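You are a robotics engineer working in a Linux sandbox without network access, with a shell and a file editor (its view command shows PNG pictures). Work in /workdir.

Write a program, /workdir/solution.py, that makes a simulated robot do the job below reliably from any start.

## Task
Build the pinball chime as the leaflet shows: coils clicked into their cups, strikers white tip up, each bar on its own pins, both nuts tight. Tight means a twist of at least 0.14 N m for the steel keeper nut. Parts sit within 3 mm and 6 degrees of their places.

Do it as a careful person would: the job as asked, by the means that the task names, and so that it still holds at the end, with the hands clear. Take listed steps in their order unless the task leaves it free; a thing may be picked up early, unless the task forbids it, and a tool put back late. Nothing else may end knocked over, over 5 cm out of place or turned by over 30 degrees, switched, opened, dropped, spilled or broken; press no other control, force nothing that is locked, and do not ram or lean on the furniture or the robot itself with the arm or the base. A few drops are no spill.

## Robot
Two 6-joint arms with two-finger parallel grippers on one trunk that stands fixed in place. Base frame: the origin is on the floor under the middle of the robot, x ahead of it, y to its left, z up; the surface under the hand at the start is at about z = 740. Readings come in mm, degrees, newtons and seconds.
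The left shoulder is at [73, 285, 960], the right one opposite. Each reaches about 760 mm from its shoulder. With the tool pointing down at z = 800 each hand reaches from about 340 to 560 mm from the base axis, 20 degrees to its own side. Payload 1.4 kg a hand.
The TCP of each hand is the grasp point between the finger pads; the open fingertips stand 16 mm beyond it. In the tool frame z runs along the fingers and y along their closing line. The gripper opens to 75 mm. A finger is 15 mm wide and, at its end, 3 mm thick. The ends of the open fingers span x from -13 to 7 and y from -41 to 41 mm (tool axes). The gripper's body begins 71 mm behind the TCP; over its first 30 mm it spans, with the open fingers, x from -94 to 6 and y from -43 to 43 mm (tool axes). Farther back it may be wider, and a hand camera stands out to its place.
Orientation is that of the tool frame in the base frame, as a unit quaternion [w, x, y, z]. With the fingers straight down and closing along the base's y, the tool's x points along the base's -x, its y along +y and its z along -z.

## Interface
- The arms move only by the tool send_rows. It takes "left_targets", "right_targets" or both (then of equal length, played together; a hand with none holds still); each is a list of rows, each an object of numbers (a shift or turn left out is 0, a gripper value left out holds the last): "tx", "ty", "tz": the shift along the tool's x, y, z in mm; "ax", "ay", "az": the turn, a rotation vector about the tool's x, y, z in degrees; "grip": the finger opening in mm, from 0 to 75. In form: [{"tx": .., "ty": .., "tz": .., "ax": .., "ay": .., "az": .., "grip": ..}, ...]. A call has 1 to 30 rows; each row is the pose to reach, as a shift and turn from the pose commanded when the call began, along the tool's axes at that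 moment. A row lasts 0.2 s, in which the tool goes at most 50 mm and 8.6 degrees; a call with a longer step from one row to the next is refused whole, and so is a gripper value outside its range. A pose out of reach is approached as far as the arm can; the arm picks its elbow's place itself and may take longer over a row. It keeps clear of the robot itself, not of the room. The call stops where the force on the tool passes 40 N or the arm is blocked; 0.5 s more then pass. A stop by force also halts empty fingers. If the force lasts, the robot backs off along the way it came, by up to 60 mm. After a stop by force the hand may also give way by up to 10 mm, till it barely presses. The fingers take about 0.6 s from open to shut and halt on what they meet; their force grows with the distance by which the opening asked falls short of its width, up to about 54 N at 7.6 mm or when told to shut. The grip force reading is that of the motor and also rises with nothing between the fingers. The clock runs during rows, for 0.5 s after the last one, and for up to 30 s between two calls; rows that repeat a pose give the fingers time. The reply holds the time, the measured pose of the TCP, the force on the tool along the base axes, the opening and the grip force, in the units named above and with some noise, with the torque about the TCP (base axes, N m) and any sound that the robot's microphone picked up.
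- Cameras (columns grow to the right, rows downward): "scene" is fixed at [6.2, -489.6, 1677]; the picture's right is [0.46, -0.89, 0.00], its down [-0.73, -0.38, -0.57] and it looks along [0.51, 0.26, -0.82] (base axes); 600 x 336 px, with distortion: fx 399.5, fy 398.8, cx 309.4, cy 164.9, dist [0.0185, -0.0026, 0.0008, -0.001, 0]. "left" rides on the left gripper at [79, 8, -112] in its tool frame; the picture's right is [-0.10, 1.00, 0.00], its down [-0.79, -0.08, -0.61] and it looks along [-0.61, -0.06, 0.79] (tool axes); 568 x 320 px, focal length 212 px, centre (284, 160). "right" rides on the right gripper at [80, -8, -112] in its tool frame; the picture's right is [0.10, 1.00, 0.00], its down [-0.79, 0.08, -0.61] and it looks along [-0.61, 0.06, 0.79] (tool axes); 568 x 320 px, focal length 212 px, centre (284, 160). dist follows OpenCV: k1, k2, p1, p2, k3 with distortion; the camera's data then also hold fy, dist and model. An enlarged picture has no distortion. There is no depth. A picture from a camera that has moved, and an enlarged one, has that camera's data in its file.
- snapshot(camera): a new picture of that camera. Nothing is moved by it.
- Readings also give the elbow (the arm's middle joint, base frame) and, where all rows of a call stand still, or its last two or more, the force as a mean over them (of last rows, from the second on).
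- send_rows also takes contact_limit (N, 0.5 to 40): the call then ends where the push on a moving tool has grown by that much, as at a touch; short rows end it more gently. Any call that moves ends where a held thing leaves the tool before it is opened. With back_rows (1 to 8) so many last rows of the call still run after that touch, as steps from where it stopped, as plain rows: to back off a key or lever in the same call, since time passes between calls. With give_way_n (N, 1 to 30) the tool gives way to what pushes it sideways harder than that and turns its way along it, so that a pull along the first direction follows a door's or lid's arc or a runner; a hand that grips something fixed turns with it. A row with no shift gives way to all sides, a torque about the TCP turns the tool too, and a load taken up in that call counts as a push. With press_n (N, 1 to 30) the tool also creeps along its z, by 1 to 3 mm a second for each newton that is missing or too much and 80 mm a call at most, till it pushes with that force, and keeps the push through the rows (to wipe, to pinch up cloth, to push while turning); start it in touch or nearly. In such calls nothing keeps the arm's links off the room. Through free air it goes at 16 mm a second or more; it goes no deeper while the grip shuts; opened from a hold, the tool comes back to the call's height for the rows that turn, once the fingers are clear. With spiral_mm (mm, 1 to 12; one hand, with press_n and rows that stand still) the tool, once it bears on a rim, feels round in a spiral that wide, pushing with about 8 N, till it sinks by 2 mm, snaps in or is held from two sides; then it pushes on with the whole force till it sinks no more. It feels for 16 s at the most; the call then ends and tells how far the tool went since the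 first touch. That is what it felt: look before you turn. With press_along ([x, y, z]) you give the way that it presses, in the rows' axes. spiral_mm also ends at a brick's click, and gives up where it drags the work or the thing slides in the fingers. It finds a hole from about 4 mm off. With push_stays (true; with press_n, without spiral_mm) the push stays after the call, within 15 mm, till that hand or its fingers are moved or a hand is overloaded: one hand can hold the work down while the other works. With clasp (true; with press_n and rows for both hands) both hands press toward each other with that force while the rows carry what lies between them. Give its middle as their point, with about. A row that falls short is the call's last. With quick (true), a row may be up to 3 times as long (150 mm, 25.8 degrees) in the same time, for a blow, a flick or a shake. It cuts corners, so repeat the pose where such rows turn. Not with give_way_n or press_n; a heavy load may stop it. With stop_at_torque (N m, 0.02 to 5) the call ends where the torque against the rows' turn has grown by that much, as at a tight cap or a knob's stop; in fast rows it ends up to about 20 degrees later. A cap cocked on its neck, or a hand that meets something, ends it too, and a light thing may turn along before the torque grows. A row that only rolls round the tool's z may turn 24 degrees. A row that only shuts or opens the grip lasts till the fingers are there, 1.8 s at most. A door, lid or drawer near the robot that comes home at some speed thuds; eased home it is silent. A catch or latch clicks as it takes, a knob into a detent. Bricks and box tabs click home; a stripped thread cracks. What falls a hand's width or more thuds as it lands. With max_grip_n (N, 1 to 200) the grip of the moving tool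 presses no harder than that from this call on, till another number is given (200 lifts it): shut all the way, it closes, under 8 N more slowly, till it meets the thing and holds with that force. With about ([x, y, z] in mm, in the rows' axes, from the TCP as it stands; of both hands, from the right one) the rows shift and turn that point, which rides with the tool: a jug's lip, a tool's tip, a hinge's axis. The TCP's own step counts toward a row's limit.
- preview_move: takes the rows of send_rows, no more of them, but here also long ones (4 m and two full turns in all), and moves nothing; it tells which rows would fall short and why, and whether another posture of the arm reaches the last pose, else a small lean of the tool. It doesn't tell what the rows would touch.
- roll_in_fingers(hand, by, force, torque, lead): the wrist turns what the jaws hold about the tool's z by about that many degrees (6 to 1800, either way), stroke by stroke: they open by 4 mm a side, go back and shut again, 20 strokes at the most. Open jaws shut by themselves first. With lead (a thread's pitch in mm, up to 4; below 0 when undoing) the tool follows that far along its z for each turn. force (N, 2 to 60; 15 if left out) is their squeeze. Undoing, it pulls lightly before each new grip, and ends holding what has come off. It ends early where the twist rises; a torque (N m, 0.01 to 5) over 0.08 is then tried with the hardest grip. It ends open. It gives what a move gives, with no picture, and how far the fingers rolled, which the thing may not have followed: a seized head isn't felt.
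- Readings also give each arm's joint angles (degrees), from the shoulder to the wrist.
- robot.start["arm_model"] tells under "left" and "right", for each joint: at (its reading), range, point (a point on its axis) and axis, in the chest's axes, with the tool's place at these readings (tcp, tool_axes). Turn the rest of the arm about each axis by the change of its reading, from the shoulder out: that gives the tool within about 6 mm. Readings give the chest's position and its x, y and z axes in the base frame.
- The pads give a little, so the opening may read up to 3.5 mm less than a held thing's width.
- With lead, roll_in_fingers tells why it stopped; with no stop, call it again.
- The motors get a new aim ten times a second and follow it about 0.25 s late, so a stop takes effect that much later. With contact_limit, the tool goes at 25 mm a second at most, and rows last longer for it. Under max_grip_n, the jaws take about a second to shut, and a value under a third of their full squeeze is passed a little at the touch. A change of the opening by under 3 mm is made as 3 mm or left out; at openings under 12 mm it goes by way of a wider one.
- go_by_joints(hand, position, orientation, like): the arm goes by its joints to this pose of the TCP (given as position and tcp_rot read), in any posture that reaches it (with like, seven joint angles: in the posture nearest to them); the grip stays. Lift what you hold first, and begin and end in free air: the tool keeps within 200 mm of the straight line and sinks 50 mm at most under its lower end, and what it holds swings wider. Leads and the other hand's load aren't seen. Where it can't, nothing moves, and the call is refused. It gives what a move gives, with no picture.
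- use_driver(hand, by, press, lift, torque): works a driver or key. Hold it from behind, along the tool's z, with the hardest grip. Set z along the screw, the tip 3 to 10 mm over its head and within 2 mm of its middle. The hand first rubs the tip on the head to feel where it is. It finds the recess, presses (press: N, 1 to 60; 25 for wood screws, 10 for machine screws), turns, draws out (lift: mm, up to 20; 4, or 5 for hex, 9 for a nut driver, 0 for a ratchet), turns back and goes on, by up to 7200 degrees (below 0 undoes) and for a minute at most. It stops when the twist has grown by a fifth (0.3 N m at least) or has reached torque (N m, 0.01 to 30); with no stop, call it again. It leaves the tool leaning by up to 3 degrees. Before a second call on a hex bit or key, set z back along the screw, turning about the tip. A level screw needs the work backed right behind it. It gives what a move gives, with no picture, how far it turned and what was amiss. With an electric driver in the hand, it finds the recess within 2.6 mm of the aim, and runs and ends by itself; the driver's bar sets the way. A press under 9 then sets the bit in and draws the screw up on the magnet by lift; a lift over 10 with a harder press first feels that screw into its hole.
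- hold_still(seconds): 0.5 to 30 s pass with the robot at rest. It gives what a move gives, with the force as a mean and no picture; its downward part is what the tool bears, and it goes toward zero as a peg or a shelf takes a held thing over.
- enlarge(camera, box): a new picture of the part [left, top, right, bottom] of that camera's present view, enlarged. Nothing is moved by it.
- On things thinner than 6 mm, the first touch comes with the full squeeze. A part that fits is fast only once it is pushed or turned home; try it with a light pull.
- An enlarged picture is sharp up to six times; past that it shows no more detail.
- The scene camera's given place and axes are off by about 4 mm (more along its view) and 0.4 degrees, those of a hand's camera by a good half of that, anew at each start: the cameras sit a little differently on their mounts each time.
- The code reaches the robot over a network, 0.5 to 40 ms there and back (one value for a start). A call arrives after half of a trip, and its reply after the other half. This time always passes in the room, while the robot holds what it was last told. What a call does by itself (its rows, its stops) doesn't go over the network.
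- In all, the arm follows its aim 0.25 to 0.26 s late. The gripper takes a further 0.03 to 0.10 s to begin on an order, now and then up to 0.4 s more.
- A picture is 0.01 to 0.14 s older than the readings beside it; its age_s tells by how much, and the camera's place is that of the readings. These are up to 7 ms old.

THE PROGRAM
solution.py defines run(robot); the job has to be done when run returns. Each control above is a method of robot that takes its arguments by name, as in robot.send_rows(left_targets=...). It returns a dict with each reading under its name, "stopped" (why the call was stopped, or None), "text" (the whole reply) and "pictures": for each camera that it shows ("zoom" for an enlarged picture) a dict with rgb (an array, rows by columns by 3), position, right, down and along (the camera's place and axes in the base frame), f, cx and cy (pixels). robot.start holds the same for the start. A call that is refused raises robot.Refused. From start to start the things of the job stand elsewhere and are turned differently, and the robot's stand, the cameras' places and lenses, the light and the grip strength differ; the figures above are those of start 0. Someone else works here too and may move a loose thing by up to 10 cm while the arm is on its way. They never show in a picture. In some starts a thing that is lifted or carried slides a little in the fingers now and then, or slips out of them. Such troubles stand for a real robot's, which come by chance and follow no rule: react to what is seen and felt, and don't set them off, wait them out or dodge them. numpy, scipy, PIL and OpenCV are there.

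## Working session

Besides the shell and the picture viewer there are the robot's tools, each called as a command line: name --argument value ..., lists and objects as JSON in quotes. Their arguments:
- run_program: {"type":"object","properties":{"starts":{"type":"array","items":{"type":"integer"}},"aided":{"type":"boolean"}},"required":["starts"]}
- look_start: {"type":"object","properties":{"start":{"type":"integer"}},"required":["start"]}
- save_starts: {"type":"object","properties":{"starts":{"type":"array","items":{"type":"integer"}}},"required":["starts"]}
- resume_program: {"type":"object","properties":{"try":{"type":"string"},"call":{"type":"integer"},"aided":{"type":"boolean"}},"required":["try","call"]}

Start 0 reads:
time_s: 0.0
left_position: [273.4, -1.0, 963.5]
left_tcp_rot: [0.002, 0.001, 1.0, -0.001]
left_wrist_force: [0.1, 0.1, -0.4]
left_torque: [0.0, 0.02, -0.02]
left_grip_width: 75.0
left_grip_force: 0.0
left_joint angles: [49.5, 27.8, 0.0, 73.6, 78.4, 90.2, 49.4]
left_elbow: [153.0, 191.1, 1193.0]
right_position: [260.9, -295.7, 962.4]
right_tcp_rot: [-0.002, 0.001, 1.0, 0.002]
right_wrist_force: [-0.7, 0.0, 0.2]
right_torque: [0.0, 0.03, -0.01]
right_grip_width: 75.0
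right_grip_force: 0.0
right_joint angles: [0.9, -5.6, 0.0, 114.0, 71.8, 89.8, 1.0]
right_elbow: [53.9, -299.9, 1223.1]
chest position: [0.1, -0.2, 959.9]
chest axes: [[1.0, 0.0, 0.0], [0.0, 1.0, 0.0], [0.0, 0.0, 1.0]]
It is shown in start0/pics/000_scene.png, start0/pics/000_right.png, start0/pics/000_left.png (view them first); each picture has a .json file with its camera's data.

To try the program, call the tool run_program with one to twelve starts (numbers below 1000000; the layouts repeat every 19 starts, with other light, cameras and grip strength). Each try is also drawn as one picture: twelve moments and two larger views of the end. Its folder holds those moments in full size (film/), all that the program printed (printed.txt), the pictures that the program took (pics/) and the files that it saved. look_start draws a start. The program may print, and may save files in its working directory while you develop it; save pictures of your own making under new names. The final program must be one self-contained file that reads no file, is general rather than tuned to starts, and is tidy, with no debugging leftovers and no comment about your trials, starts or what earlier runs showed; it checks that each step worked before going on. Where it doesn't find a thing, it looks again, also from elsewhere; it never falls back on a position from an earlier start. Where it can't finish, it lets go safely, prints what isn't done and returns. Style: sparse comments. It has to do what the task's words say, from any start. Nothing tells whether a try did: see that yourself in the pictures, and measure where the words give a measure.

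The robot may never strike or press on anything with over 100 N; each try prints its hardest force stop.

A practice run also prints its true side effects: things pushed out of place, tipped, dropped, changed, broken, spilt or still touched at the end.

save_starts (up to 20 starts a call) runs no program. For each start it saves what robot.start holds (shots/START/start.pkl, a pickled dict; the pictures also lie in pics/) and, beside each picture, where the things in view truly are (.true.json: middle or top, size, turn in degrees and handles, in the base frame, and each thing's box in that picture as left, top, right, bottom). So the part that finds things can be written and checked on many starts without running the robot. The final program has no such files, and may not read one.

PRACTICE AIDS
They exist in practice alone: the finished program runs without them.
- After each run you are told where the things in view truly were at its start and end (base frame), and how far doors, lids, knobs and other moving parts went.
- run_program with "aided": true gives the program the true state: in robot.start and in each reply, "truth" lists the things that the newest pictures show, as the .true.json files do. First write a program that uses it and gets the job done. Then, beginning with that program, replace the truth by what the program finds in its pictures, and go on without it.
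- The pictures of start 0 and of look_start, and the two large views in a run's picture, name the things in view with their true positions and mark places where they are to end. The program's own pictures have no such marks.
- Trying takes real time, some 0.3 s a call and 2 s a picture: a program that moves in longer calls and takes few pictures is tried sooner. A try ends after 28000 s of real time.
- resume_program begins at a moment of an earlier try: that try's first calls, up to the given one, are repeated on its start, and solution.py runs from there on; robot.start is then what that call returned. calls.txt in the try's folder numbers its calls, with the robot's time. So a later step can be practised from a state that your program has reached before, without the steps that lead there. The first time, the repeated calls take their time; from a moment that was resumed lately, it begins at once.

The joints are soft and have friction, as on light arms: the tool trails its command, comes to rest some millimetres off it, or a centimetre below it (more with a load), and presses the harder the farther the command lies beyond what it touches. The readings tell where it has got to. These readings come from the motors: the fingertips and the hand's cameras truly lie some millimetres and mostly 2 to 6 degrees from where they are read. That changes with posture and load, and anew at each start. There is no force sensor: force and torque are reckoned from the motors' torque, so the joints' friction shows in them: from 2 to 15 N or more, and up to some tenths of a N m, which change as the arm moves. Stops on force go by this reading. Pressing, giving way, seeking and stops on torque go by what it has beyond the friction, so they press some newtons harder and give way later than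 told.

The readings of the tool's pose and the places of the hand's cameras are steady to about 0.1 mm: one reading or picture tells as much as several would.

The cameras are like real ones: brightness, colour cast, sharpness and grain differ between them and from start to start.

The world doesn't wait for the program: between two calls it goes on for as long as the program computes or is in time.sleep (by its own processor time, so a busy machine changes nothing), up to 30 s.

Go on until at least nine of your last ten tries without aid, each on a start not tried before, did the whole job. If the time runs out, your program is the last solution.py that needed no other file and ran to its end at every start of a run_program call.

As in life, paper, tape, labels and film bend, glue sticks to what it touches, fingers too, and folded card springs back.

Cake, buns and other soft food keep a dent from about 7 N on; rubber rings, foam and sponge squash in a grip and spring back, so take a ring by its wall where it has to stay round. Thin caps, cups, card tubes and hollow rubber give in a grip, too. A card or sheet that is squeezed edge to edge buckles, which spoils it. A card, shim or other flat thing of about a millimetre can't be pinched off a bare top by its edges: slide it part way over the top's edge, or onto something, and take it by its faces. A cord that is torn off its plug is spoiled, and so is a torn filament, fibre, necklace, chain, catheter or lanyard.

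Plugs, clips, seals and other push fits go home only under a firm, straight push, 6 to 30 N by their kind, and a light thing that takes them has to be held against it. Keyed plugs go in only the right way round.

```bash
cd /workdir; ls -laR . | head -50; cat start0/pics/*.json; nproc; free -g; python3 --version
```

```text
.:
total 16
drwxr-xr-x  4 agent agent 4096 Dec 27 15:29 .
drwxr-xr-x 22 root  root  4096 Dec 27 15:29 ..
drwxr-xr-x  2 agent agent 4096 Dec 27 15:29 pics
drwxr-xr-x  3 agent agent 4096 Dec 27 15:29 start0

./pics:
total 8
drwxr-xr-x 2 agent agent 4096 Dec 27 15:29 .
drwxr-xr-x 4 agent agent 4096 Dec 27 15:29 ..

./start0:
total 12
drwxr-xr-x 3 agent agent 4096 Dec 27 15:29 .
drwxr-xr-x 4 agent agent 4096 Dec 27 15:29 ..
drwxr-xr-x 2 agent agent 4096 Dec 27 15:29 pics

./start0/pics:
total 852
drwxr-xr-x 2 agent agent   4096 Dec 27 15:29 .
drwxr-xr-x 3 agent agent   4096 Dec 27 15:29 ..
-rw-r--r-- 1 agent agent    196 Jan  1  1970 000_left.json
-rw-r--r-- 1 agent agent 267900 Jan  1  1970 000_left.png
-rw-r--r-- 1 agent agent    197 Jan  1  1970 000_right.json
-rw-r--r-- 1 agent agent 237336 Jan  1  1970 000_right.png
-rw-r--r-- 1 agent agent    272 Jan  1  1970 000_scene.json
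-rw-r--r-- 1 agent agent 340560 Jan  1  1970 000_scene.png
{"position": [193.6, 6.9, 1074.8], "right": [0.0985, 0.9951, -0.0025], "down": [0.7848, -0.0761, 0.6151], "along": [0.6119, -0.0626, -0.7885], "f": 212.5, "cx": 284.0, "cy": 160.0, "age_s": 0.048}{"position": [182.1, -303.0, 1074.5], "right": [-0.0969, 0.9953, 0.0021], "down": [0.7892, 0.0756, 0.6095], "along": [0.6065, 0.0607, -0.7929], "f": 212.5, "cx": 284.0, "cy": 160.0, "age_s": 0.048}{"position": [6.2, -489.6, 1677.0], "right": [0.4633, -0.8862, 0.0], "down": [-0.7276, -0.3804, -0.5709], "along": [0.5059, 0.2645, -0.821], "f": 399.5, "cx": 309.4, "cy": 164.9, "fy": 398.8, "dist": [0.0185, -0.0026, 0.0008, -0.001, 0], "model": "radial", "age_s": 0.085}2
               total        used        free      shared  buff/cache   available
Mem:               3           0           3           0           0           3
Swap:              0           0           0
Python 3.13.15
```

View /workdir/start0/pics/000_scene.png

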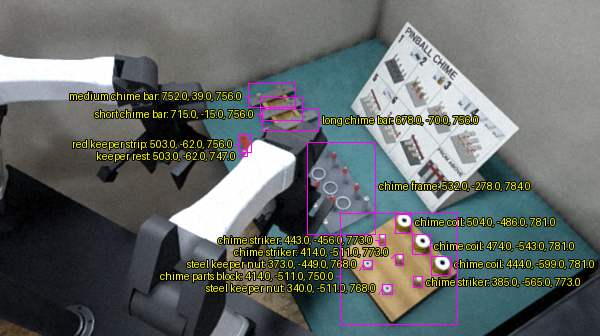

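View /workdir/start0/pics/000_right.png

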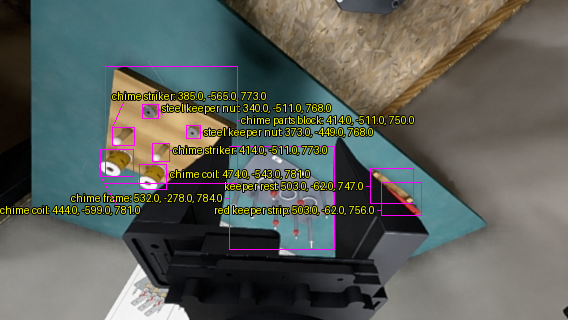

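View /workdir/start0/pics/000_left.png

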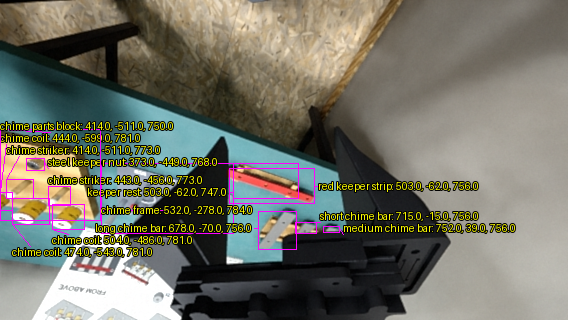

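save_starts --starts '[0,1,2,3,4,5,6,7,8,9,10,11,12,13,14,15,16,17,18]'

```text
shots/0: start.pkl, pics/000_scene.true.json, pics/000_right.true.json, pics/000_left.true.json
shots/1: start.pkl, pics/000_scene.true.json, pics/000_right.true.json, pics/000_left.true.json
shots/2: start.pkl, pics/000_scene.true.json, pics/000_right.true.json, pics/000_left.true.json
shots/3: start.pkl, pics/000_scene.true.json, pics/000_right.true.json, pics/000_left.true.json
shots/4: start.pkl, pics/000_scene.true.json, pics/000_right.true.json, pics/000_left.true.json
shots/5: start.pkl, pics/000_scene.true.json, pics/000_right.true.json, pics/000_left.true.json
shots/6: start.pkl, pics/000_scene.true.json, pics/000_right.true.json, pics/000_left.true.json
shots/7: start.pkl, pics/000_scene.true.json, pics/000_right.true.json, pics/000_left.true.json
shots/8: start.pkl, pics/000_scene.true.json, pics/000_right.true.json, pics/000_left.true.json
shots/9: start.pkl, pics/000_scene.true.json, pics/000_right.true.json, pics/000_left.true.json
shots/10: start.pkl, pics/000_scene.true.json, pics/000_right.true.json, pics/000_left.true.json
shots/11: start.pkl, pics/000_scene.true.json, pics/000_right.true.json, pics/000_left.true.json
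shots/12: start.pkl, pics/000_scene.true.json, pics/000_right.true.json, pics/000_left.true.json
shots/13: start.pkl, pics/000_scene.true.json, pics/000_right.true.json, pics/000_left.true.json
shots/14: start.pkl, pics/000_scene.true.json, pics/000_right.true.json, pics/000_left.true.json
shots/15: start.pkl, pics/000_scene.true.json, pics/000_right.true.json, pics/000_left.true.json
shots/16: start.pkl, pics/000_scene.true.json, pics/000_right.true.json, pics/000_left.true.json
shots/17: start.pkl, pics/000_scene.true.json, pics/000_right.true.json, pics/000_left.true.json
shots/18: start.pkl, pics/000_scene.true.json, pics/000_right.true.json, pics/000_left.true.json
```

```bash
cd /workdir; cat > solution.py <<'EOF'
import numpy as np, pickle
def run(robot):
    s = robot.start
    print({k:v for k,v in s.items() if k not in ('pictures',)})
    r = robot.enlarge(camera="scene", box=[370,10,540,220])
    print(r['text'])
    for b in ([385,20,485,76],[400,50,500,106],[375,60,475,116],[420,90,520,146],[385,100,485,156],[420,140,520,196],[300,140,400,236],[340,205,460,325],[230,80,330,160]):
        r = robot.enlarge(camera="scene", box=b)
        p=r['pictures']['zoom']
        print({k:(v if k!='rgb' else v.shape) for k,v in p.items()})
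EOF
```

```text
(no output)
```

run_program --starts '[0]' --aided true

```text
start 0: the program ran to its end; ended at 0 s after 10 calls; force stops 0; side effects: none; picture: runs/002_start0/film.png
truly, at the start (base frame, mm): chime frame middle [532.0, -278.0, 784.0], turned -123.0 degrees; chime striker middle [443.0, -456.0, 773.0], turned -118.0 degrees; long chime bar middle [678.0, -70.0, 756.0], turned -124.0 degrees; chime striker middle [414.0, -511.0, 773.0], turned -118.0 degrees; medium chime bar middle [752.0, 39.0, 756.0], turned -124.0 degrees; chime striker middle [385.0, -565.0, 773.0], turned -118.0 degrees; short chime bar middle [715.0, -15.0, 756.0], turned -124.0 degrees; red keeper strip middle [503.0, -62.0, 756.0], turned -124.0 degrees; chime coil middle [504.0, -486.0, 781.0], turned -118.0 degrees; chime coil middle [474.0, -543.0, 781.0], turned -118.0 degrees; chime coil middle [444.0, -599.0, 781.0], turned -118.0 degrees; steel keeper nut middle [373.0, -449.0, 768.0], turned -118.0 degrees; steel keeper nut middle [340.0, -511.0, 768.0], turned -118.0 degrees; keeper rest middle [503.0, -62.0, 747.0], turned -34.0 degrees; chime parts block middle [414.0, -511.0, 750.0], turned -118.0 degrees
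truly, at the end (base frame, mm): chime frame middle [532.0, -278.0, 784.0], turned -123.0 degrees; chime striker middle [443.0, -456.0, 773.0], turned -118.0 degrees; long chime bar middle [678.0, -70.0, 756.0], turned -124.0 degrees; chime striker middle [414.0, -511.0, 773.0], turned -118.0 degrees; medium chime bar middle [752.0, 39.0, 756.0], turned -124.0 degrees; chime striker middle [385.0, -565.0, 773.0], turned -118.0 degrees; short chime bar middle [715.0, -15.0, 756.0], turned -124.0 degrees; red keeper strip middle [503.0, -62.0, 756.0], turned -124.0 degrees; chime coil middle [504.0, -486.0, 781.0], turned -118.0 degrees; chime coil middle [474.0, -543.0, 781.0], turned -118.0 degrees; chime coil middle [444.0, -599.0, 781.0], turned -118.0 degrees; steel keeper nut middle [373.0, -449.0, 768.0], turned -118.0 degrees; steel keeper nut middle [340.0, -511.0, 768.0], turned -118.0 degrees; keeper rest middle [503.0, -62.0, 747.0], turned -34.0 degrees; chime parts block middle [414.0, -511.0, 750.0], turned -118.0 degrees
e, False, False], 'tcp': [260.8, -295.6, 2.4], 'tool_axes': [[-1.0, 0.0017, 0.0027], [0.0017, 1.0, 0.0038], [-0.0027, 0.0038, -1.0]]}}}
1.58 times; it has an f, cx and cy of its own
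{'position': array([   6.2, -489.6, 1677. ]), 'right': array([ 0.4633, -0.8862,  0.    ]), 'down': array([-0.7276, -0.3804, -0.5709]), 'along': array([ 0.5059,  0.2645, -0.821 ]), 'f': 2365.0, 'cx': -441.9, 'cy': 857.7, 'age_s': 0.069, 'rgb': (332, 600, 3)}
{'position': array([   6.2, -489.6, 1677. ]), 'right': array([ 0.4633, -0.8862,  0.    ]), 'down': array([-0.7276, -0.3804, -0.5709]), 'along': array([ 0.5059,  0.2645, -0.821 ]), 'f': 2365.0, 'cx': -530.6, 'cy': 680.3, 'age_s': 0.042, 'rgb': (332, 600, 3)}
{'position': array([   6.2, -489.6, 1677. ]), 'right': array([ 0.4633, -0.8862,  0.    ]), 'down': array([-0.7276, -0.3804, -0.5709]), 'along': array([ 0.5059,  0.2645, -0.821 ]), 'f': 2365.0, 'cx': -383.2, 'cy': 621.4, 'age_s': 0.072, 'rgb': (332, 600, 3)}
{'position': array([   6.2, -489.6, 1677. ]), 'right': array([ 0.4633, -0.8862,  0.    ]), 'down': array([-0.7276, -0.3804, -0.5709]), 'along': array([ 0.5059,  0.2645, -0.821 ]), 'f': 2365.0, 'cx': -648.3, 'cy': 443.9, 'age_s': 0.035, 'rgb': (332, 600, 3)}
{'position': array([   6.2, -489.6, 1677. ]), 'right': array([ 0.4633, -0.8862,  0.    ]), 'down': array([-0.7276, -0.3804, -0.5709]), 'along': array([ 0.5059,  0.2645, -0.821 ]), 'f': 2365.0, 'cx': -442.4, 'cy': 384.5, 'age_s': 0.065, 'rgb': (332, 600, 3)}
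{'position': array([   6.2, -489.6, 1677. ]), 'right': array([ 0.4633, -0.8862,  0.    ]), 'down': array([-0.7276, -0.3804, -0.5709]), 'along': array([ 0.5059,  0.2645, -0.821 ]), 'f': 2365.0, 'cx': -648.3, 'cy': 147.6, 'age_s': 0.038, 'rgb': (332, 600, 3)}
{'position': array([   6.2, -489.6, 1677. ]), 'right': array([ 0.4633, -0.8862,  0.    ]), 'down': array([-0.7276, -0.3804, -0.5709]), 'along': array([ 0.5059,  0.2645, -0.821 ]), 'f': 1380.1, 'cx': 159.7, 'cy': 86.1, 'age_s': 0.058, 'rgb': (332, 600, 3)}
{'position': array([   6.2, -489.6, 1677. ]), 'right': array([ 0.4633, -0.8862,  0.    ]), 'down': array([-0.7276, -0.3804, -0.5709]), 'along': array([ 0.5059,  0.2645, -0.821 ]), 'f': 1107.7, 'cx': 49.1, 'cy': -111.0, 'age_s': 0.032, 'rgb': (332, 600, 3)}
{'position': array([   6.2, -489.6, 1677. ]), 'right': array([ 0.4633, -0.8862,  0.    ]), 'down': array([-0.7276, -0.3804, -0.5709]), 'along': array([ 0.5059,  0.2645, -0.821 ]), 'f': 1655.3, 'cx': 421.5, 'cy': 352.3, 'age_s': 0.062, 'rgb': (332, 600, 3)}
```

```bash
cd /workdir; ls -R runs | head -60; cat runs/002_start0/printed.txt | head -c 6000; cat runs/002_start0/calls.txt; cat shots/0/pics/000_scene.true.json
```

```text
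runs:
002_start0

runs/002_start0:
calls.txt
film
film.png
pics
printed.txt
solution.py

runs/002_start0/film:
00_0s.png
01_0s.png
02_0s.png
03_0s.png
04_0s.png
05_0s.png
06_0s.png
07_0s.png
08_0s.png
09_0s.png
10_0s.png
11_0s.png

runs/002_start0/pics:
000_left.json
000_left.png
000_right.json
000_right.png
000_scene.json
000_scene.png
001_zoom.json
001_zoom.png
002_zoom.json
002_zoom.png
003_zoom.json
003_zoom.png
004_zoom.json
004_zoom.png
005_zoom.json
005_zoom.png
006_zoom.json
006_zoom.png
007_zoom.json
007_zoom.png
008_zoom.json
008_zoom.png
009_zoom.json
009_zoom.png
010_zoom.json
010_zoom.png
{'stopped': None, 'text': 'time_s: 0.0\nleft_position: [273.4, -1.0, 963.5]\nleft_tcp_rot: [0.002, 0.001, 1.0, -0.001]\nleft_wrist_force: [0.1, 0.1, -0.4]\nleft_torque: [0.0, 0.02, -0.02]\nleft_grip_width: 75.0\nleft_grip_force: 0.0\nleft_joint angles: [49.5, 27.8, 0.0, 73.6, 78.4, 90.2, 49.4]\nleft_elbow: [153.0, 191.1, 1193.0]\nright_position: [260.9, -295.7, 962.4]\nright_tcp_rot: [-0.002, 0.001, 1.0, 0.002]\nright_wrist_force: [-0.7, 0.0, 0.2]\nright_torque: [0.0, 0.03, -0.01]\nright_grip_width: 75.0\nright_grip_force: 0.0\nright_joint angles: [0.9, -5.6, 0.0, 114.0, 71.8, 89.8, 1.0]\nright_elbow: [53.9, -299.9, 1223.1]\nchest position: [0.1, -0.2, 959.9]\nchest axes: [[1.0, 0.0, 0.0], [0.0, 1.0, 0.0], [0.0, 0.0, 1.0]]', 'time_s': 0.0, 'left_position': [273.4, -1.0, 963.5], 'left_tcp_rot': [0.002, 0.001, 1.0, -0.001], 'left_wrist_force': [0.1, 0.1, -0.4], 'left_torque': [0.0, 0.02, -0.02], 'left_grip_width': 75.0, 'left_grip_force': 0.0, 'left_joint angles': [49.5, 27.8, 0.0, 73.6, 78.4, 90.2, 49.4], 'left_elbow': [153.0, 191.1, 1193.0], 'right_position': [260.9, -295.7, 962.4], 'right_tcp_rot': [-0.002, 0.001, 1.0, 0.002], 'right_wrist_force': [-0.7, 0.0, 0.2], 'right_torque':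 [0.0, 0.03, -0.01], 'right_grip_width': 75.0, 'right_grip_force': 0.0, 'right_joint angles': [0.9, -5.6, 0.0, 114.0, 71.8, 89.8, 1.0], 'right_elbow': [53.9, -299.9, 1223.1], 'chest position': [0.1, -0.2, 959.9], 'chest axes': [[1.0, 0.0, 0.0], [0.0, 1.0, 0.0], [0.0, 0.0, 1.0]], 'truth': [{'name': 'chime frame', 'centre': [532.0, -278.0, 784.0], 'size': [230.0, 140.0, 88.0], 'yaw': -123.0, 'tilt': 0, 'foot_top_z': [740.0, 827.0]}, {'name': 'chime striker', 'centre': [443.0, -456.0, 773.0], 'size': [11.0, 11.0, 56.0], 'yaw': -118.0, 'tilt': 0, 'foot_top_z': [745.0, 801.0]}, {'name': 'long chime bar', 'centre': [678.0, -70.0, 756.0], 'size': [32.0, 170.0, 4.0], 'yaw': -124.0, 'tilt': 0, 'foot_top_z': [754.0, 758.0]}, {'name': 'chime striker', 'centre': [414.0, -511.0, 773.0], 'size': [11.0, 11.0, 56.0], 'yaw': -118.0, 'tilt': 0, 'foot_top_z': [745.0, 801.0]}, {'name': 'medium chime bar', 'centre': [752.0, 39.0, 756.0], 'size': [32.0, 150.0, 4.0], 'yaw': -124.0, 'tilt': 0, 'foot_top_z': [754.0, 758.0]}, {'name': 'chime striker', 'centre': [385.0, -565.0, 773.0], 'size': [11.0, 11.0, 56.0], 'yaw': -118.0, 'tilt': 0, 'foot_top_z': [745.0, 801.0]}, {'name': 'short chime bar', 'centre': [715.0, -15.0, 756.0], 'size': [32.0, 130.0, 4.0], 'yaw': -124.0, 'tilt': 0, 'foot_top_z': [754.0, 758.0]}, {'name': 'red keeper strip', 'centre': [503.0, -62.0, 756.0], 'size': [224.0, 20.0, 5.0], 'yaw': -124.0, 'tilt': 0, 'foot_top_z': [754.0, 759.0]}, {'name': 'chime coil', 'centre': [504.0, -486.0, 781.0], 'size': [32.0, 32.0, 40.0], 'yaw': -118.0, 'tilt': 0, 'foot_top_z': [761.0, 801.0]}, {'name': 'chime coil', 'centre': [474.0, -543.0, 781.0], 'size': [32.0, 32.0, 40.0], 'yaw': -118.0, 'tilt': 0, 'foot_top_z': [761.0, 801.0]}, {'name': 'chime coil', 'centre': [444.0, -599.0, 781.0], 'size':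 [32.0, 32.0, 40.0], 'yaw': -118.0, 'tilt': 0, 'foot_top_z': [761.0, 801.0]}, {'name': 'steel keeper nut', 'centre': [373.0, -449.0, 768.0], 'size': [20.0, 20.0, 14.0], 'yaw': -118.0, 'tilt': 0, 'foot_top_z': [761.0, 775.0]}, {'name': 'steel keeper nut', 'centre': [340.0, -511.0, 768.0], 'size': [20.0, 20.0, 14.0], 'yaw': -118.0, 'tilt': 0, 'foot_top_z': [761.0, 775.0]}, {'name': 'keeper rest', 'centre': [503.0, -62.0, 747.0], 'size': [40.0, 132.0, 14.0], 'yaw': -34.0, 'tilt': 0, 'foot_top_z': [740.0, 754.0]}, {'name': 'chime parts block', 'centre': [414.0, -511.0, 750.0], 'size': [190.0, 200.0, 21.0], 'yaw': -118.0, 'tilt': 0, 'foot_top_z': [740.0, 761.0]}], 'arm_model': {'left': {'at': [49.53, 27.85, 0.0, 73.56, 78.37, 90.15, 49.41], 'range': [[-148.0, 173.0], [-88.0, 118.0], [0.0, 0.0], [2.0, 175.0], [-88.0, 88.0], [2.0, 178.0], [-118.0, 118.0]], 'point': [[60.0, 300.0, -40.9], [73.0, 284.8, 0.0], [73.0, 284.8, 0.0], [153.0, 190.9, 233.4], [316.6, -0.8, 243.8], [342.4, -31.0, 169.9], [316.9, -1.0, 134.5]], 'axis': [[0.0, 0.0, -1.0], [0.7608, 0.649, 0.0], [0.0, 0.0, 0.0], [0.7608, 0.649, 0.0], [0.7608, 0.649, 0.0], [0.649, -0.7608, 0.0038], [-0.0045, 0.0012, 1.0]], 'slides': [False, False, False, False, False, False, False], 'tcp': [273.5, -1.1, 3.3], 'tool_axes': [[-1.0, 0.0021, -0.0045], [0.0021, 1.0, -0.0011], [0.0045, -0.0012, -1.0]]}, 'right': {'at': [0.86, -5.63, 0.0, 113.98, 71.81, 89.78, 0.96], 'range': [[-148.0, 173.0], [-88.0, 118.0], [0.0, 0.0], [2.0, 175.0], [-88.0, 88.0], [2.0, 178.0], [-118.0, 118.0]], 'point': [[60.0, -300.0, -40.9], [80.0, -299.7, 0.0], [80.0, -299.7, 0.0], [54.1, -300.1, 262.7], [305.5, -296.3, 242.6], [344.8, -295.7, 168.5], [305.2, -296.2, 133.3]], 'axis': [[0.0, 0.0, 1.0], [-0.0151, 0.9999, 0.0], [0.0, 0.0, 0.0], [-0.0151, 0.9999, 0.0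], [-0.0151, 0.9999, 0.0], [-0.9999, -0.0151, 0.0026], [-0.0027, 0.0038, -1.0]], 'slides': [False, False, False, False, False, False, False], 'tcp': [260.8, -295.6, 2.4], 'tool_axes': [[-1.0, 0.0017, 0.0027], [0.0017, 1.0, 0.0038], [-0.0027, 0.0038, -1.0]]}}}
1.58 times; it has an f, cx and cy of its own
{'position': array([   6.2, -489.6, 1677. ]), 'right': array([ 0.4633, -0.8862,  0.    ]), 'down': array([-0.7276, -0.3804, -0.5709]), 'along': array([ 0.5059,  0.2645, -0.821 ]), 'f': 2365.0, 'cx': -441.9, 'cy': 857.7, 'age_s': 0.069, 'rgb': (332, 600, 3)}
{'position': array([   6.2, -489.6, 1677. ]), 'right': array([ 0.4633, -0.8862,  0.    ]), 'down': array([-0.7276, -0.3804, -0.5709]), 'along': array([ 0.5059,  0.2645, -0.821 ]), 'f': 2365.0, 'cx': -530.6, 'cy': 680.3, 'age_s': 0.042, 'rgb': (332, 600, 3)}
{'position': array([   6.2, -489.6, 1677. ]), 'right': array([ 0.4633, -0.8862,  0.    ]), 'down': array([-0.7276, -0.3804, -0.5709]), 'along': array([ 0.5059,  0.2645, -0.821 ]), 'f': 2365.0, 'cx': -383.2, 'cy': 621.4, 'age_s': 0.072, 'rgb': (332, 600, 3)}
{'position': array([   6.2, -489.6, 1677. ]), 'right': array([ 0.4633, -0.8862,  0.    ]), 'down': array([-0.7276, 1 0.0 s enlarge
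2 0.1 s enlarge
3 0.1 s enlarge
4 0.1 s enlarge
5 0.1 s enlarge
6 0.2 s enlarge
7 0.2 s enlarge
8 0.2 s enlarge
9 0.3 s enlarge
10 0.3 s enlarge
{"time_s": 0.0, "things": [{"name": "chime frame", "centre": [532.0, -278.0, 784.0], "size": [230.0, 140.0, 88.0], "yaw": -123.0, "tilt": 0, "foot_top_z": [740.0, 827.0], "box": [307, 142, 375, 234]}, {"name": "chime striker", "centre": [443.0, -456.0, 773.0], "size": [11.0, 11.0, 56.0], "yaw": -118.0, "tilt": 0, "foot_top_z": [745.0, 801.0], "box": [379, 234, 385, 245]}, {"name": "long chime bar", "centre": [678.0, -70.0, 756.0], "size": [32.0, 170.0, 4.0], "yaw": -124.0, "tilt": 0, "foot_top_z": [754.0, 758.0], "box": [262, 109, 318, 131]}, {"name": "chime striker", "centre": [414.0, -511.0, 773.0], "size": [11.0, 11.0, 56.0], "yaw": -118.0, "tilt": 0, "foot_top_z": [745.0, 801.0], "box": [395, 254, 403, 265]}, {"name": "medium chime bar", "centre": [752.0, 39.0, 756.0], "size": [32.0, 150.0, 4.0], "yaw": -124.0, "tilt": 0, "foot_top_z": [754.0, 758.0], "box": [248, 83, 295, 107]}, {"name": "chime striker", "centre": [385.0, -565.0, 773.0], "size": [11.0, 11.0, 56.0], "yaw": -118.0, "tilt": 0, "foot_top_z": [745.0, 801.0], "box": [413, 276, 422, 287]}, {"name": "short chime bar", "centre": [715.0, -15.0, 756.0], "size": [32.0, 130.0, 4.0], "yaw": -124.0, "tilt": 0, "foot_top_z": [754.0, 758.0], "box": [260, 97, 302, 120]}, {"name": "red keeper strip", "centre": [503.0, -62.0, 756.0], "size": [224.0, 20.0, 5.0], "yaw": -124.0, "tilt": 0, "foot_top_z": [754.0, 759.0], "box": [239, 134, 251, 152]}, {"name": "chime coil", "centre": [504.0, -486.0, 781.0], "size": [32.0, 32.0, 40.0], "yaw": -118.0, "tilt": 0, "foot_top_z": [761.0, 801.0], "box": [395, 214, 411, 233]}, {"name": "chime coil", "centre": [474.0, -543.0, 781.0], "size":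 [32.0, 32.0, 40.0], "yaw": -118.0, "tilt": 0, "foot_top_z": [761.0, 801.0], "box": [412, 234, 430, 254]}, {"name": "chime coil", "centre": [444.0, -599.0, 781.0], "size": [32.0, 32.0, 40.0], "yaw": -118.0, "tilt": 0, "foot_top_z": [761.0, 801.0], "box": [431, 256, 450, 275]}, {"name": "steel keeper nut", "centre": [373.0, -449.0, 768.0], "size": [20.0, 20.0, 14.0], "yaw": -118.0, "tilt": 0, "foot_top_z": [761.0, 775.0], "box": [363, 260, 372, 269]}, {"name": "steel keeper nut", "centre": [340.0, -511.0, 768.0], "size": [20.0, 20.0, 14.0], "yaw": -118.0, "tilt": 0, "foot_top_z": [761.0, 775.0], "box": [382, 284, 392, 294]}, {"name": "keeper rest", "centre": [503.0, -62.0, 747.0], "size": [40.0, 132.0, 14.0], "yaw": -34.0, "tilt": 0, "foot_top_z": [740.0, 754.0], "box": [242, 149, 247, 156]}, {"name": "chime parts block", "centre": [414.0, -511.0, 750.0], "size": [190.0, 200.0, 21.0], "yaw": -118.0, "tilt": 0, "foot_top_z": [740.0, 761.0], "box": [340, 213, 457, 324]}]}
```

```bash
cd /workdir; mkdir -p tmp; cat > mont.py <<'EOF'
import sys
from PIL import Image, ImageDraw
def mont(files, out, cols=2, scale=1.0, label=True):
    ims=[Image.open(f).convert('RGB') for f in files]
    ims=[i.resize((int(i.width*scale),int(i.height*scale)),Image.LANCZOS) for i in ims]
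    w=max(i.width for i in ims); h=max(i.height for i in ims)
    rows=(len(ims)+cols-1)//cols
    M=Image.new('RGB',(w*cols,h*rows))
    d=ImageDraw.Draw(M)
    for k,i in enumerate(ims):
        M.paste(i,((k%cols)*w,(k//cols)*h))
        if label: d.text(((k%cols)*w+3,(k//cols)*h+3),'/'.join(files[k].split('/')[-3:]).replace('/pics',''),fill=(255,255,0))
    M.save(out)
if __name__=='__main__':
    mont(sys.argv[4:],sys.argv[1],int(sys.argv[2]),float(sys.argv[3]))
EOF
python3 mont.py tmp/a.png 2 1.5 runs/002_start0/pics/00[2-7]_zoom.png; python3 mont.py tmp/b.png 2 1.5 runs/002_start0/pics/00[189]_zoom.png runs/002_start0/pics/010_zoom.png
```

```text
(no output)
```

View /workdir/tmp/a.png

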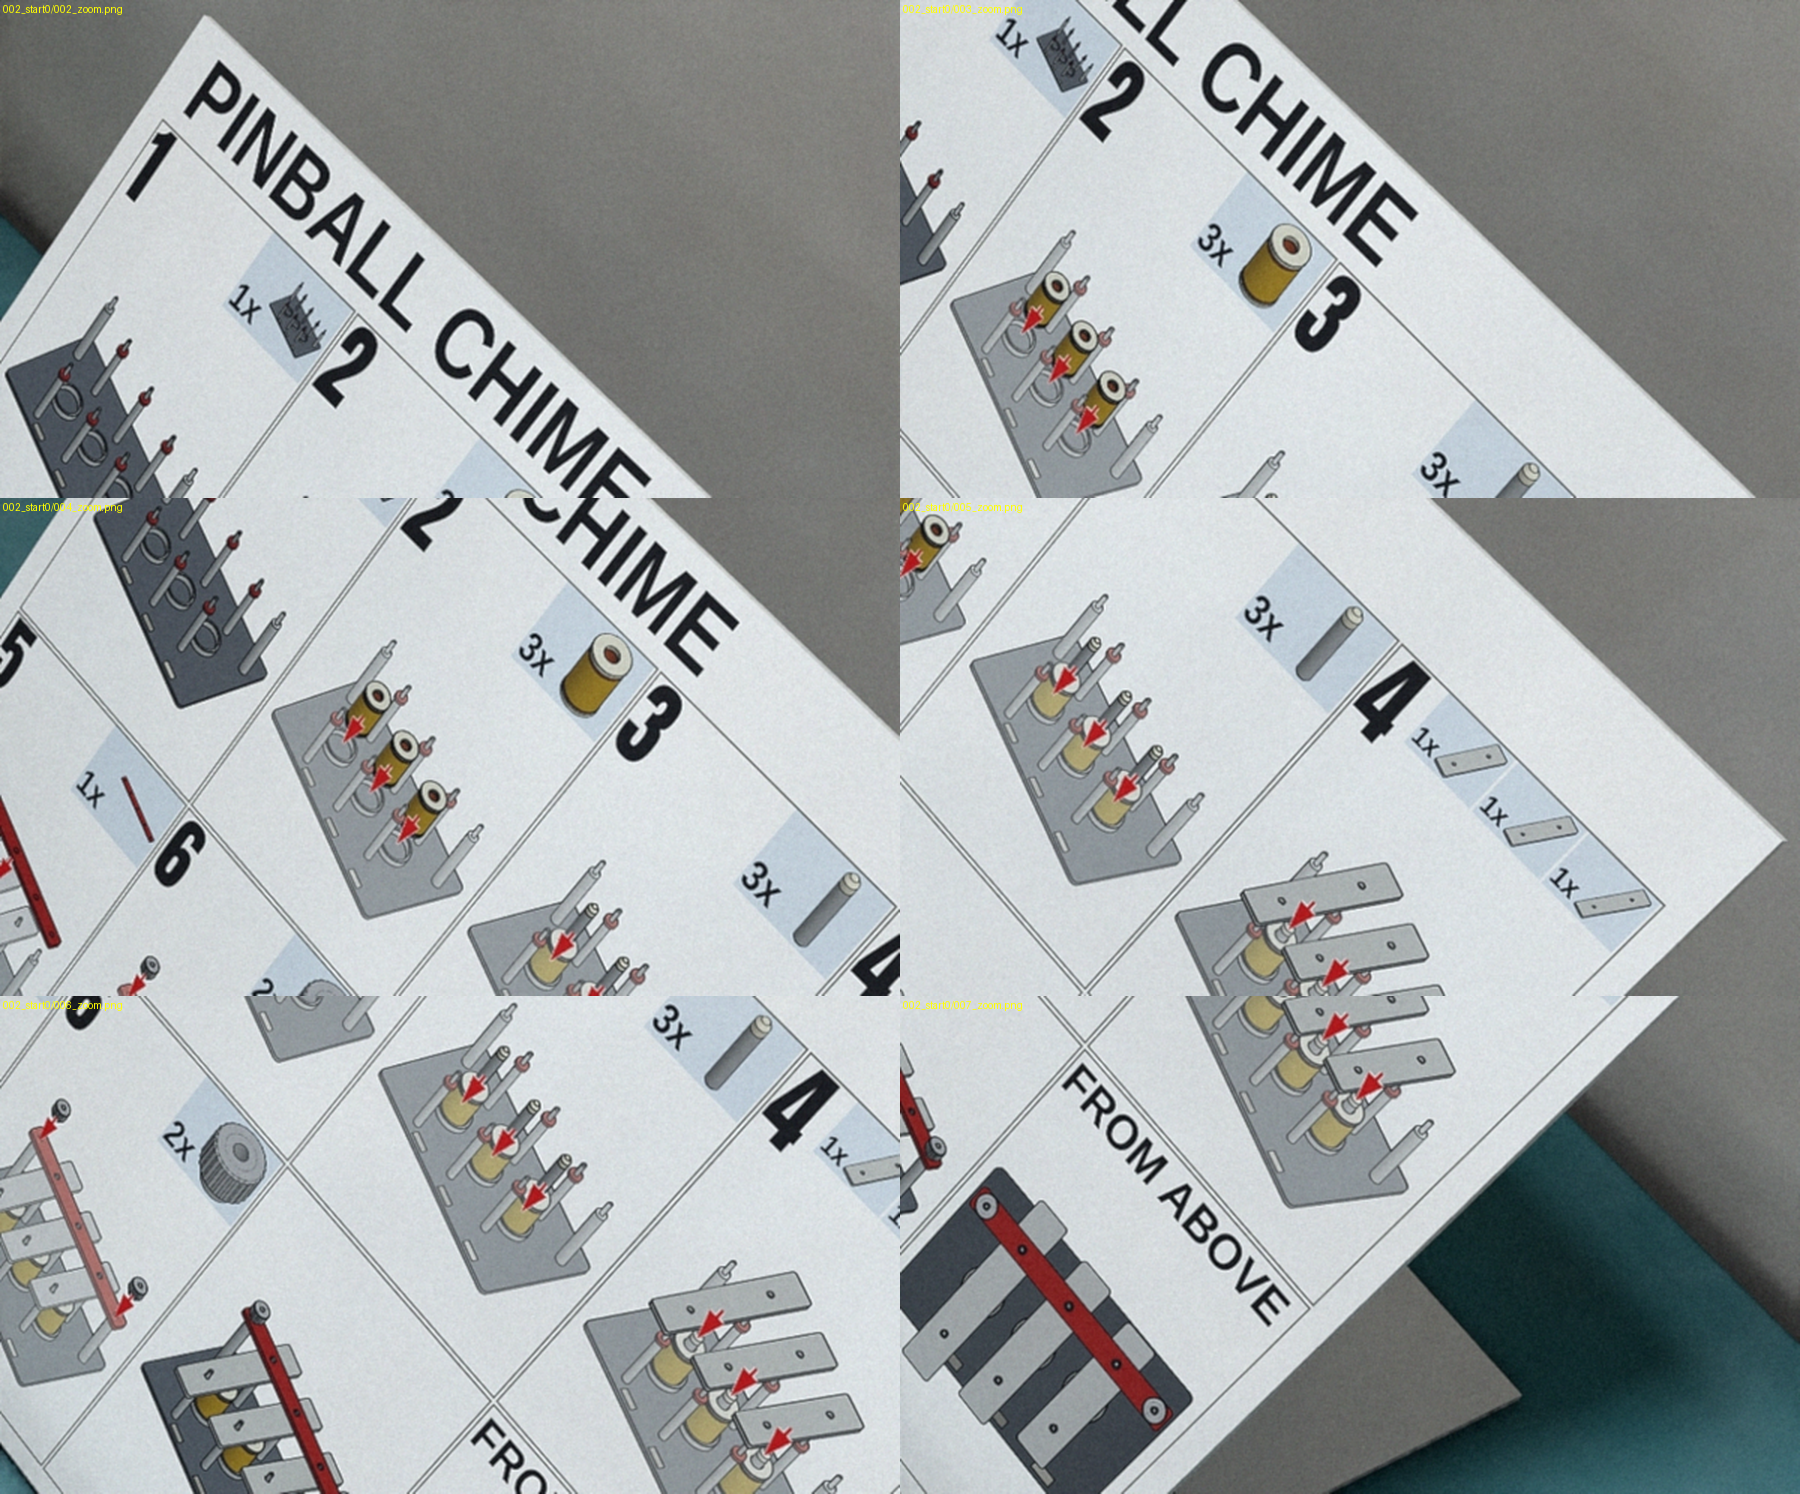

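View /workdir/tmp/b.png

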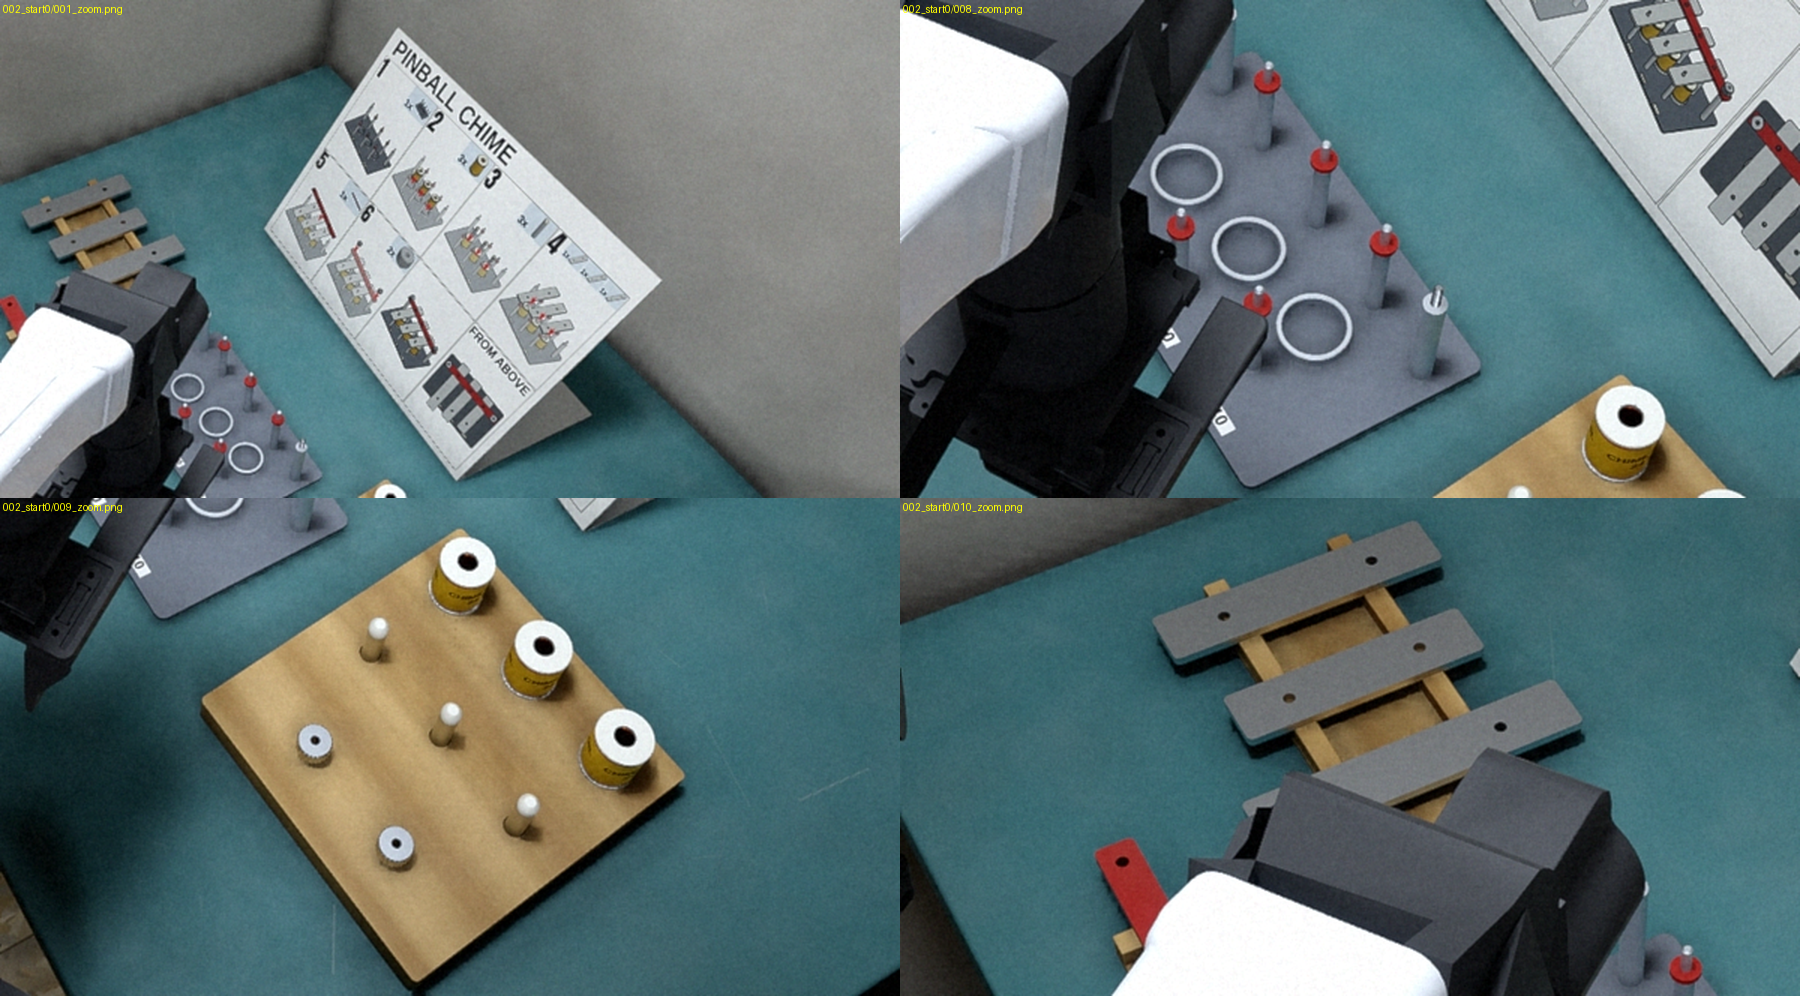

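```bash
cd /workdir; python3 mont.py tmp/a.png 3 1.0 $(for i in 1 2 3 4 5 6 7 8 9 10 11 12 13 14 15 16 17 18; do echo shots/$i/pics/000_scene.png; done); cat > lay.py <<'EOF'
import json,pickle,numpy as np
for i in range(19):
    s=pickle.load(open(f'shots/{i}/start.pkl','rb'))
    th={}
    for c in ['scene','left','right']:
        for t in json.load(open(f'shots/{i}/pics/000_{c}.true.json'))['things']:
            th[(t['name'],tuple(t['centre']))]=t
    print(i,'cam',s['pictures']['scene']['position'],s['pictures']['scene']['along'],s['pictures']['scene']['f'],'L',s['left_position'],'R',s['right_position'],s['chest position'])
    print('   ',' | '.join(f"{k[0].replace('chime ','').replace('steel keeper ','')} {[int(x) for x in k[1]]} {int(t['yaw'])}" for k,t in sorted(th.items()) if not any(w in k[0] for w in ('coil','striker','nut'))))
    if i<1: print(s.keys())
EOF
python3 lay.py
```

```text
0 cam [   6.2 -489.6 1677. ] [ 0.5059  0.2645 -0.821 ] 399.5 L [273.4, -1.0, 963.5] R [260.9, -295.7, 962.4] [0.1, -0.2, 959.9]
    frame [532, -278, 784] -123 | parts block [414, -511, 750] -118 | keeper rest [503, -62, 747] -34 | long bar [678, -70, 756] -124 | medium bar [752, 39, 756] -124 | red keeper strip [503, -62, 756] -124 | short bar [715, -15, 756] -124
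dict_keys(['stopped', 'text', 'time_s', 'left_position', 'left_tcp_rot', 'left_wrist_force', 'left_torque', 'left_grip_width', 'left_grip_force', 'left_joint angles', 'left_elbow', 'right_position', 'right_tcp_rot', 'right_wrist_force', 'right_torque', 'right_grip_width', 'right_grip_force', 'right_joint angles', 'right_elbow', 'chest position', 'chest axes', 'pictures', 'arm_model'])
1 cam [ 243.4 -679.8 1656.9] [ 0.2078  0.6674 -0.7151] 452.4 L [256.8, 88.6, 1013.3] R [259.5, -467.9, 1014.8] [0.0, -0.0, 959.9]
    bar rest [444, 349, 747] -97 | frame [466, 74, 784] -78 | keeper rest [297, 202, 747] 12 | long bar [436, 284, 756] -97 | medium bar [453, 415, 756] -97 | red keeper strip [297, 202, 756] -78 | short bar [444, 349, 756] -97
2 cam [ 182.  -553.6 1698.3] [ 0.2343  0.5814 -0.7791] 452.4 L [307.3, 127.1, 962.7] R [267.9, -457.1, 960.1] [-0.0, 0.1, 960.0]
    bar rest [432, 384, 747] -48 | frame [502, 109, 784] -78 | parts block [556, -156, 750] -77 | keeper rest [332, 238, 747] 12 | long bar [476, 335, 756] -48 | medium bar [388, 433, 756] -48 | red keeper strip [332, 238, 756] -78 | short bar [432, 384, 756] -48
3 cam [ 250.4 -645.8 1667.5] [ 0.2126  0.6618 -0.7189] 452.4 L [303.6, 136.3, 998.8] R [268.1, -455.7, 959.9] [-0.0, 0.2, 959.9]
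    bar rest [541, 415, 747] -69 | frame [502, 109, 784] -78 | keeper rest [343, 300, 747] 6 | long bar [565, 353, 756] -69 | medium bar [517, 476, 756] -69 | red keeper strip [343, 300, 756] -84 | short bar [541, 415, 756] -69
4 cam [  250.6 -1030.5  1776.6] [ 0.1648  0.767  -0.6201] 452.4 L [352.3, 178.8, 962.3] R [264.9, -457.0, 960.3] [0.0, 0.1, 960.0]
    bar rest [534, 410, 747] -54 | frame [502, 109, 784] -78 | keeper rest [340, 301, 747] 17 | long bar [573, 357, 756] -54 | medium bar [495, 464, 756] -54 | red keeper strip [340, 301, 756] -73 | short bar [534, 410, 756] -54
5 cam [ -48.1    6.2 2213.3] [ 0.3575  0.0855 -0.93  ] 452.4 L [353.9, 176.4, 962.3] R [265.8, -459.8, 960.9] [-0.1, 0.1, 959.9]
    bar rest [459, 416, 747] -55 | frame [487, 80, 784] -95 | parts block [536, -159, 750] -78 | keeper rest [333, 240, 747] 6 | long bar [497, 362, 756] -55 | medium bar [420, 470, 756] -55 | red keeper strip [333, 240, 756] -84 | short bar [459, 416, 756] -55
6 cam [ 388.7 -778.4 1543.3] [ 0.0893  0.7801 -0.6192] 452.4 L [344.8, 193.0, 962.4] R [265.4, -456.1, 1011.0] [0.1, 0.0, 960.0]
    bar rest [530, 409, 747] -55 | frame [493, 93, 784] -83 | keeper rest [329, 250, 747] 9 | long bar [568, 355, 756] -55 | medium bar [492, 463, 756] -55 | red keeper strip [329, 250, 756] -81 | short bar [530, 409, 756] -55
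7 cam [ 119.6   96.7 1898.5] [ 0.292  -0.1033 -0.9508] 452.4 L [351.8, 178.1, 962.5] R [266.4, -459.5, 960.9] [0.0, -0.0, 960.1]
    bar rest [456, 393, 747] -100 | frame [495, 105, 784] -65 | parts block [546, -165, 750] -89 | keeper rest [332, 238, 747] 12 | long bar [446, 328, 756] -100 | medium bar [467, 458, 756] -100 | red keeper strip [332, 238, 756] -78 | short bar [456, 393, 756] -100
8 cam [ 246.8 -945.8 1652.8] [ 0.1809  0.7803 -0.5986] 452.4 L [289.7, 167.9, 1013.5] R [300.4, -145.7, 996.9] [-0.0, 0.2, 960.1]
    bar rest [472, 388, 747] -114 | frame [502, 103, 784] -80 | parts block [542, -160, 750] -85 | keeper rest [332, 238, 747] 12 | long bar [446, 328, 756] -114 | medium bar [499, 449, 756] -114 | red keeper strip [332, 238, 756] -78 | short bar [472, 388, 756] -114
9 cam [ 300.1 -680.7 1660.3] [ 0.1409  0.6753 -0.724 ] 440.2 L [310.2, 125.4, 963.0] R [259.3, -466.9, 962.0] [-0.0, 0.0, 960.0]
    bar rest [485, 391, 747] -66 | frame [466, 74, 784] -78 | parts block [530, -188, 750] -99 | keeper rest [292, 229, 747] 2 | long bar [512, 331, 756] -66 | medium bar [458, 451, 756] -66 | red keeper strip [292, 229, 756] -88 | short bar [485, 391, 756] -66
10 cam [ -11.4   52.6 2222.2] [ 0.306   0.0176 -0.9519] 452.4 L [311.5, 119.2, 961.7] R [242.2, -489.0, 961.9] [0.2, -0.1, 959.9]
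    bar rest [439, 348, 747] -96 | frame [421, 25, 784] -75 | parts block [477, -230, 750] -82 | keeper rest [262, 167, 747] 12 | long bar [432, 282, 756] -96 | medium bar [445, 414, 756] -96 | red keeper strip [262, 167, 756] -78 | short bar [439, 348, 756] -96
11 cam [   70.3 -1292.9  2057.4] [ 0.206   0.7281 -0.6538] 452.4 L [253.1, 102.1, 1017.6] R [267.0, -452.6, 989.8] [0.2, -0.0, 960.1]
    frame [502, 109, 784] -78 | keeper rest [332, 238, 747] 12 | long bar [459, 327, 756] -100 | medium bar [481, 457, 756] -100 | red keeper strip [332, 238, 756] -78 | short bar [470, 392, 756] -100
12 cam [ 160.5 -612.4 1676.7] [ 0.2348  0.5338 -0.8124] 322.6 L [256.6, 91.1, 1022.8] R [252.6, -476.8, 960.3] [0.0, 0.1, 959.9]
    bar rest [472, 360, 747] -59 | frame [466, 74, 784] -78 | parts block [498, -211, 750] -104 | keeper rest [292, 232, 747] 7 | long bar [507, 303, 756] -59 | medium bar [438, 416, 756] -59 | red keeper strip [292, 232, 756] -83 | short bar [472, 360, 756] -59
13 cam [2.4080e+02 9.0000e-01 1.9377e+03] [ 0.2222 -0.0028 -0.975 ] 452.4 L [341.8, 194.6, 962.5] R [265.3, -457.9, 960.9] [0.1, 0.0, 959.9]
    bar rest [488, 412, 747] -96 | frame [481, 88, 784] -85 | keeper rest [332, 238, 747] 12 | long bar [481, 347, 756] -96 | medium bar [495, 478, 756] -96 | red keeper strip [332, 238, 756] -78 | short bar [488, 412, 756] -96
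14 cam [  224.9 -1013.7  1792.9] [ 0.166   0.7582 -0.6305] 452.4 L [301.1, 143.7, 962.6] R [268.1, -457.4, 961.1] [-0.2, -0.0, 960.0]
    bar rest [474, 382, 747] -66 | frame [502, 109, 784] -78 | parts block [568, -150, 750] -90 | keeper rest [332, 238, 747] 12 | long bar [501, 322, 756] -66 | medium bar [446, 442, 756] -66 | red keeper strip [332, 238, 756] -78 | short bar [474, 382, 756] -66
15 cam [   7.    75.2 1861.3] [ 0.4151  0.048  -0.9085] 452.4 L [292.4, 160.9, 994.6] R [263.6, -456.6, 1000.5] [-0.0, 0.0, 959.9]
    bar rest [458, 398, 747] -91 | frame [483, 88, 784] -83 | keeper rest [332, 238, 747] 12 | long bar [457, 332, 756] -91 | medium bar [460, 464, 756] -91 | red keeper strip [332, 238, 756] -78 | short bar [458, 398, 756] -91
16 cam [  17.8 -747.9 1853. ] [ 0.3407  0.5819 -0.7384] 452.4 L [316.2, 104.3, 962.8] R [286.9, -170.6, 1000.0] [0.2, 0.1, 960.0]
    bar rest [385, 379, 747] -64 | frame [466, 66, 784] -82 | parts block [561, -198, 750] -95 | keeper rest [297, 202, 747] 12 | long bar [414, 320, 756] -64 | medium bar [356, 439, 756] -64 | red keeper strip [297, 202, 756] -78 | short bar [385, 379, 756] -64
17 cam [ 194.4 -537.6 1745.9] [ 0.2299  0.5769 -0.7838] 451.4 L [308.0, 126.9, 962.5] R [268.7, -456.9, 1015.1] [0.0, -0.1, 960.0]
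    bar rest [464, 427, 747] -77 | frame [495, 98, 784] -79 | parts block [536, -160, 750] -78 | keeper rest [326, 254, 747] 8 | long bar [479, 363, 756] -77 | medium bar [450, 491, 756] -77 | red keeper strip [326, 254, 756] -82 | short bar [464, 427, 756] -77
18 cam [ 327.6 -471.6 1682.3] [ 0.1311  0.5352 -0.8345] 380.3 L [256.1, 92.4, 1024.9] R [339.4, -200.9, 962.4] [-0.0, -0.2, 959.9]
    frame [466, 74, 784] -78 | parts block [501, -195, 750] -78 | keeper rest [297, 214, 747] 6 | long bar [523, 298, 756] -56 | medium bar [450, 409, 756] -56 | red keeper strip [297, 214, 756] -84 | short bar [486, 354, 756] -56
```

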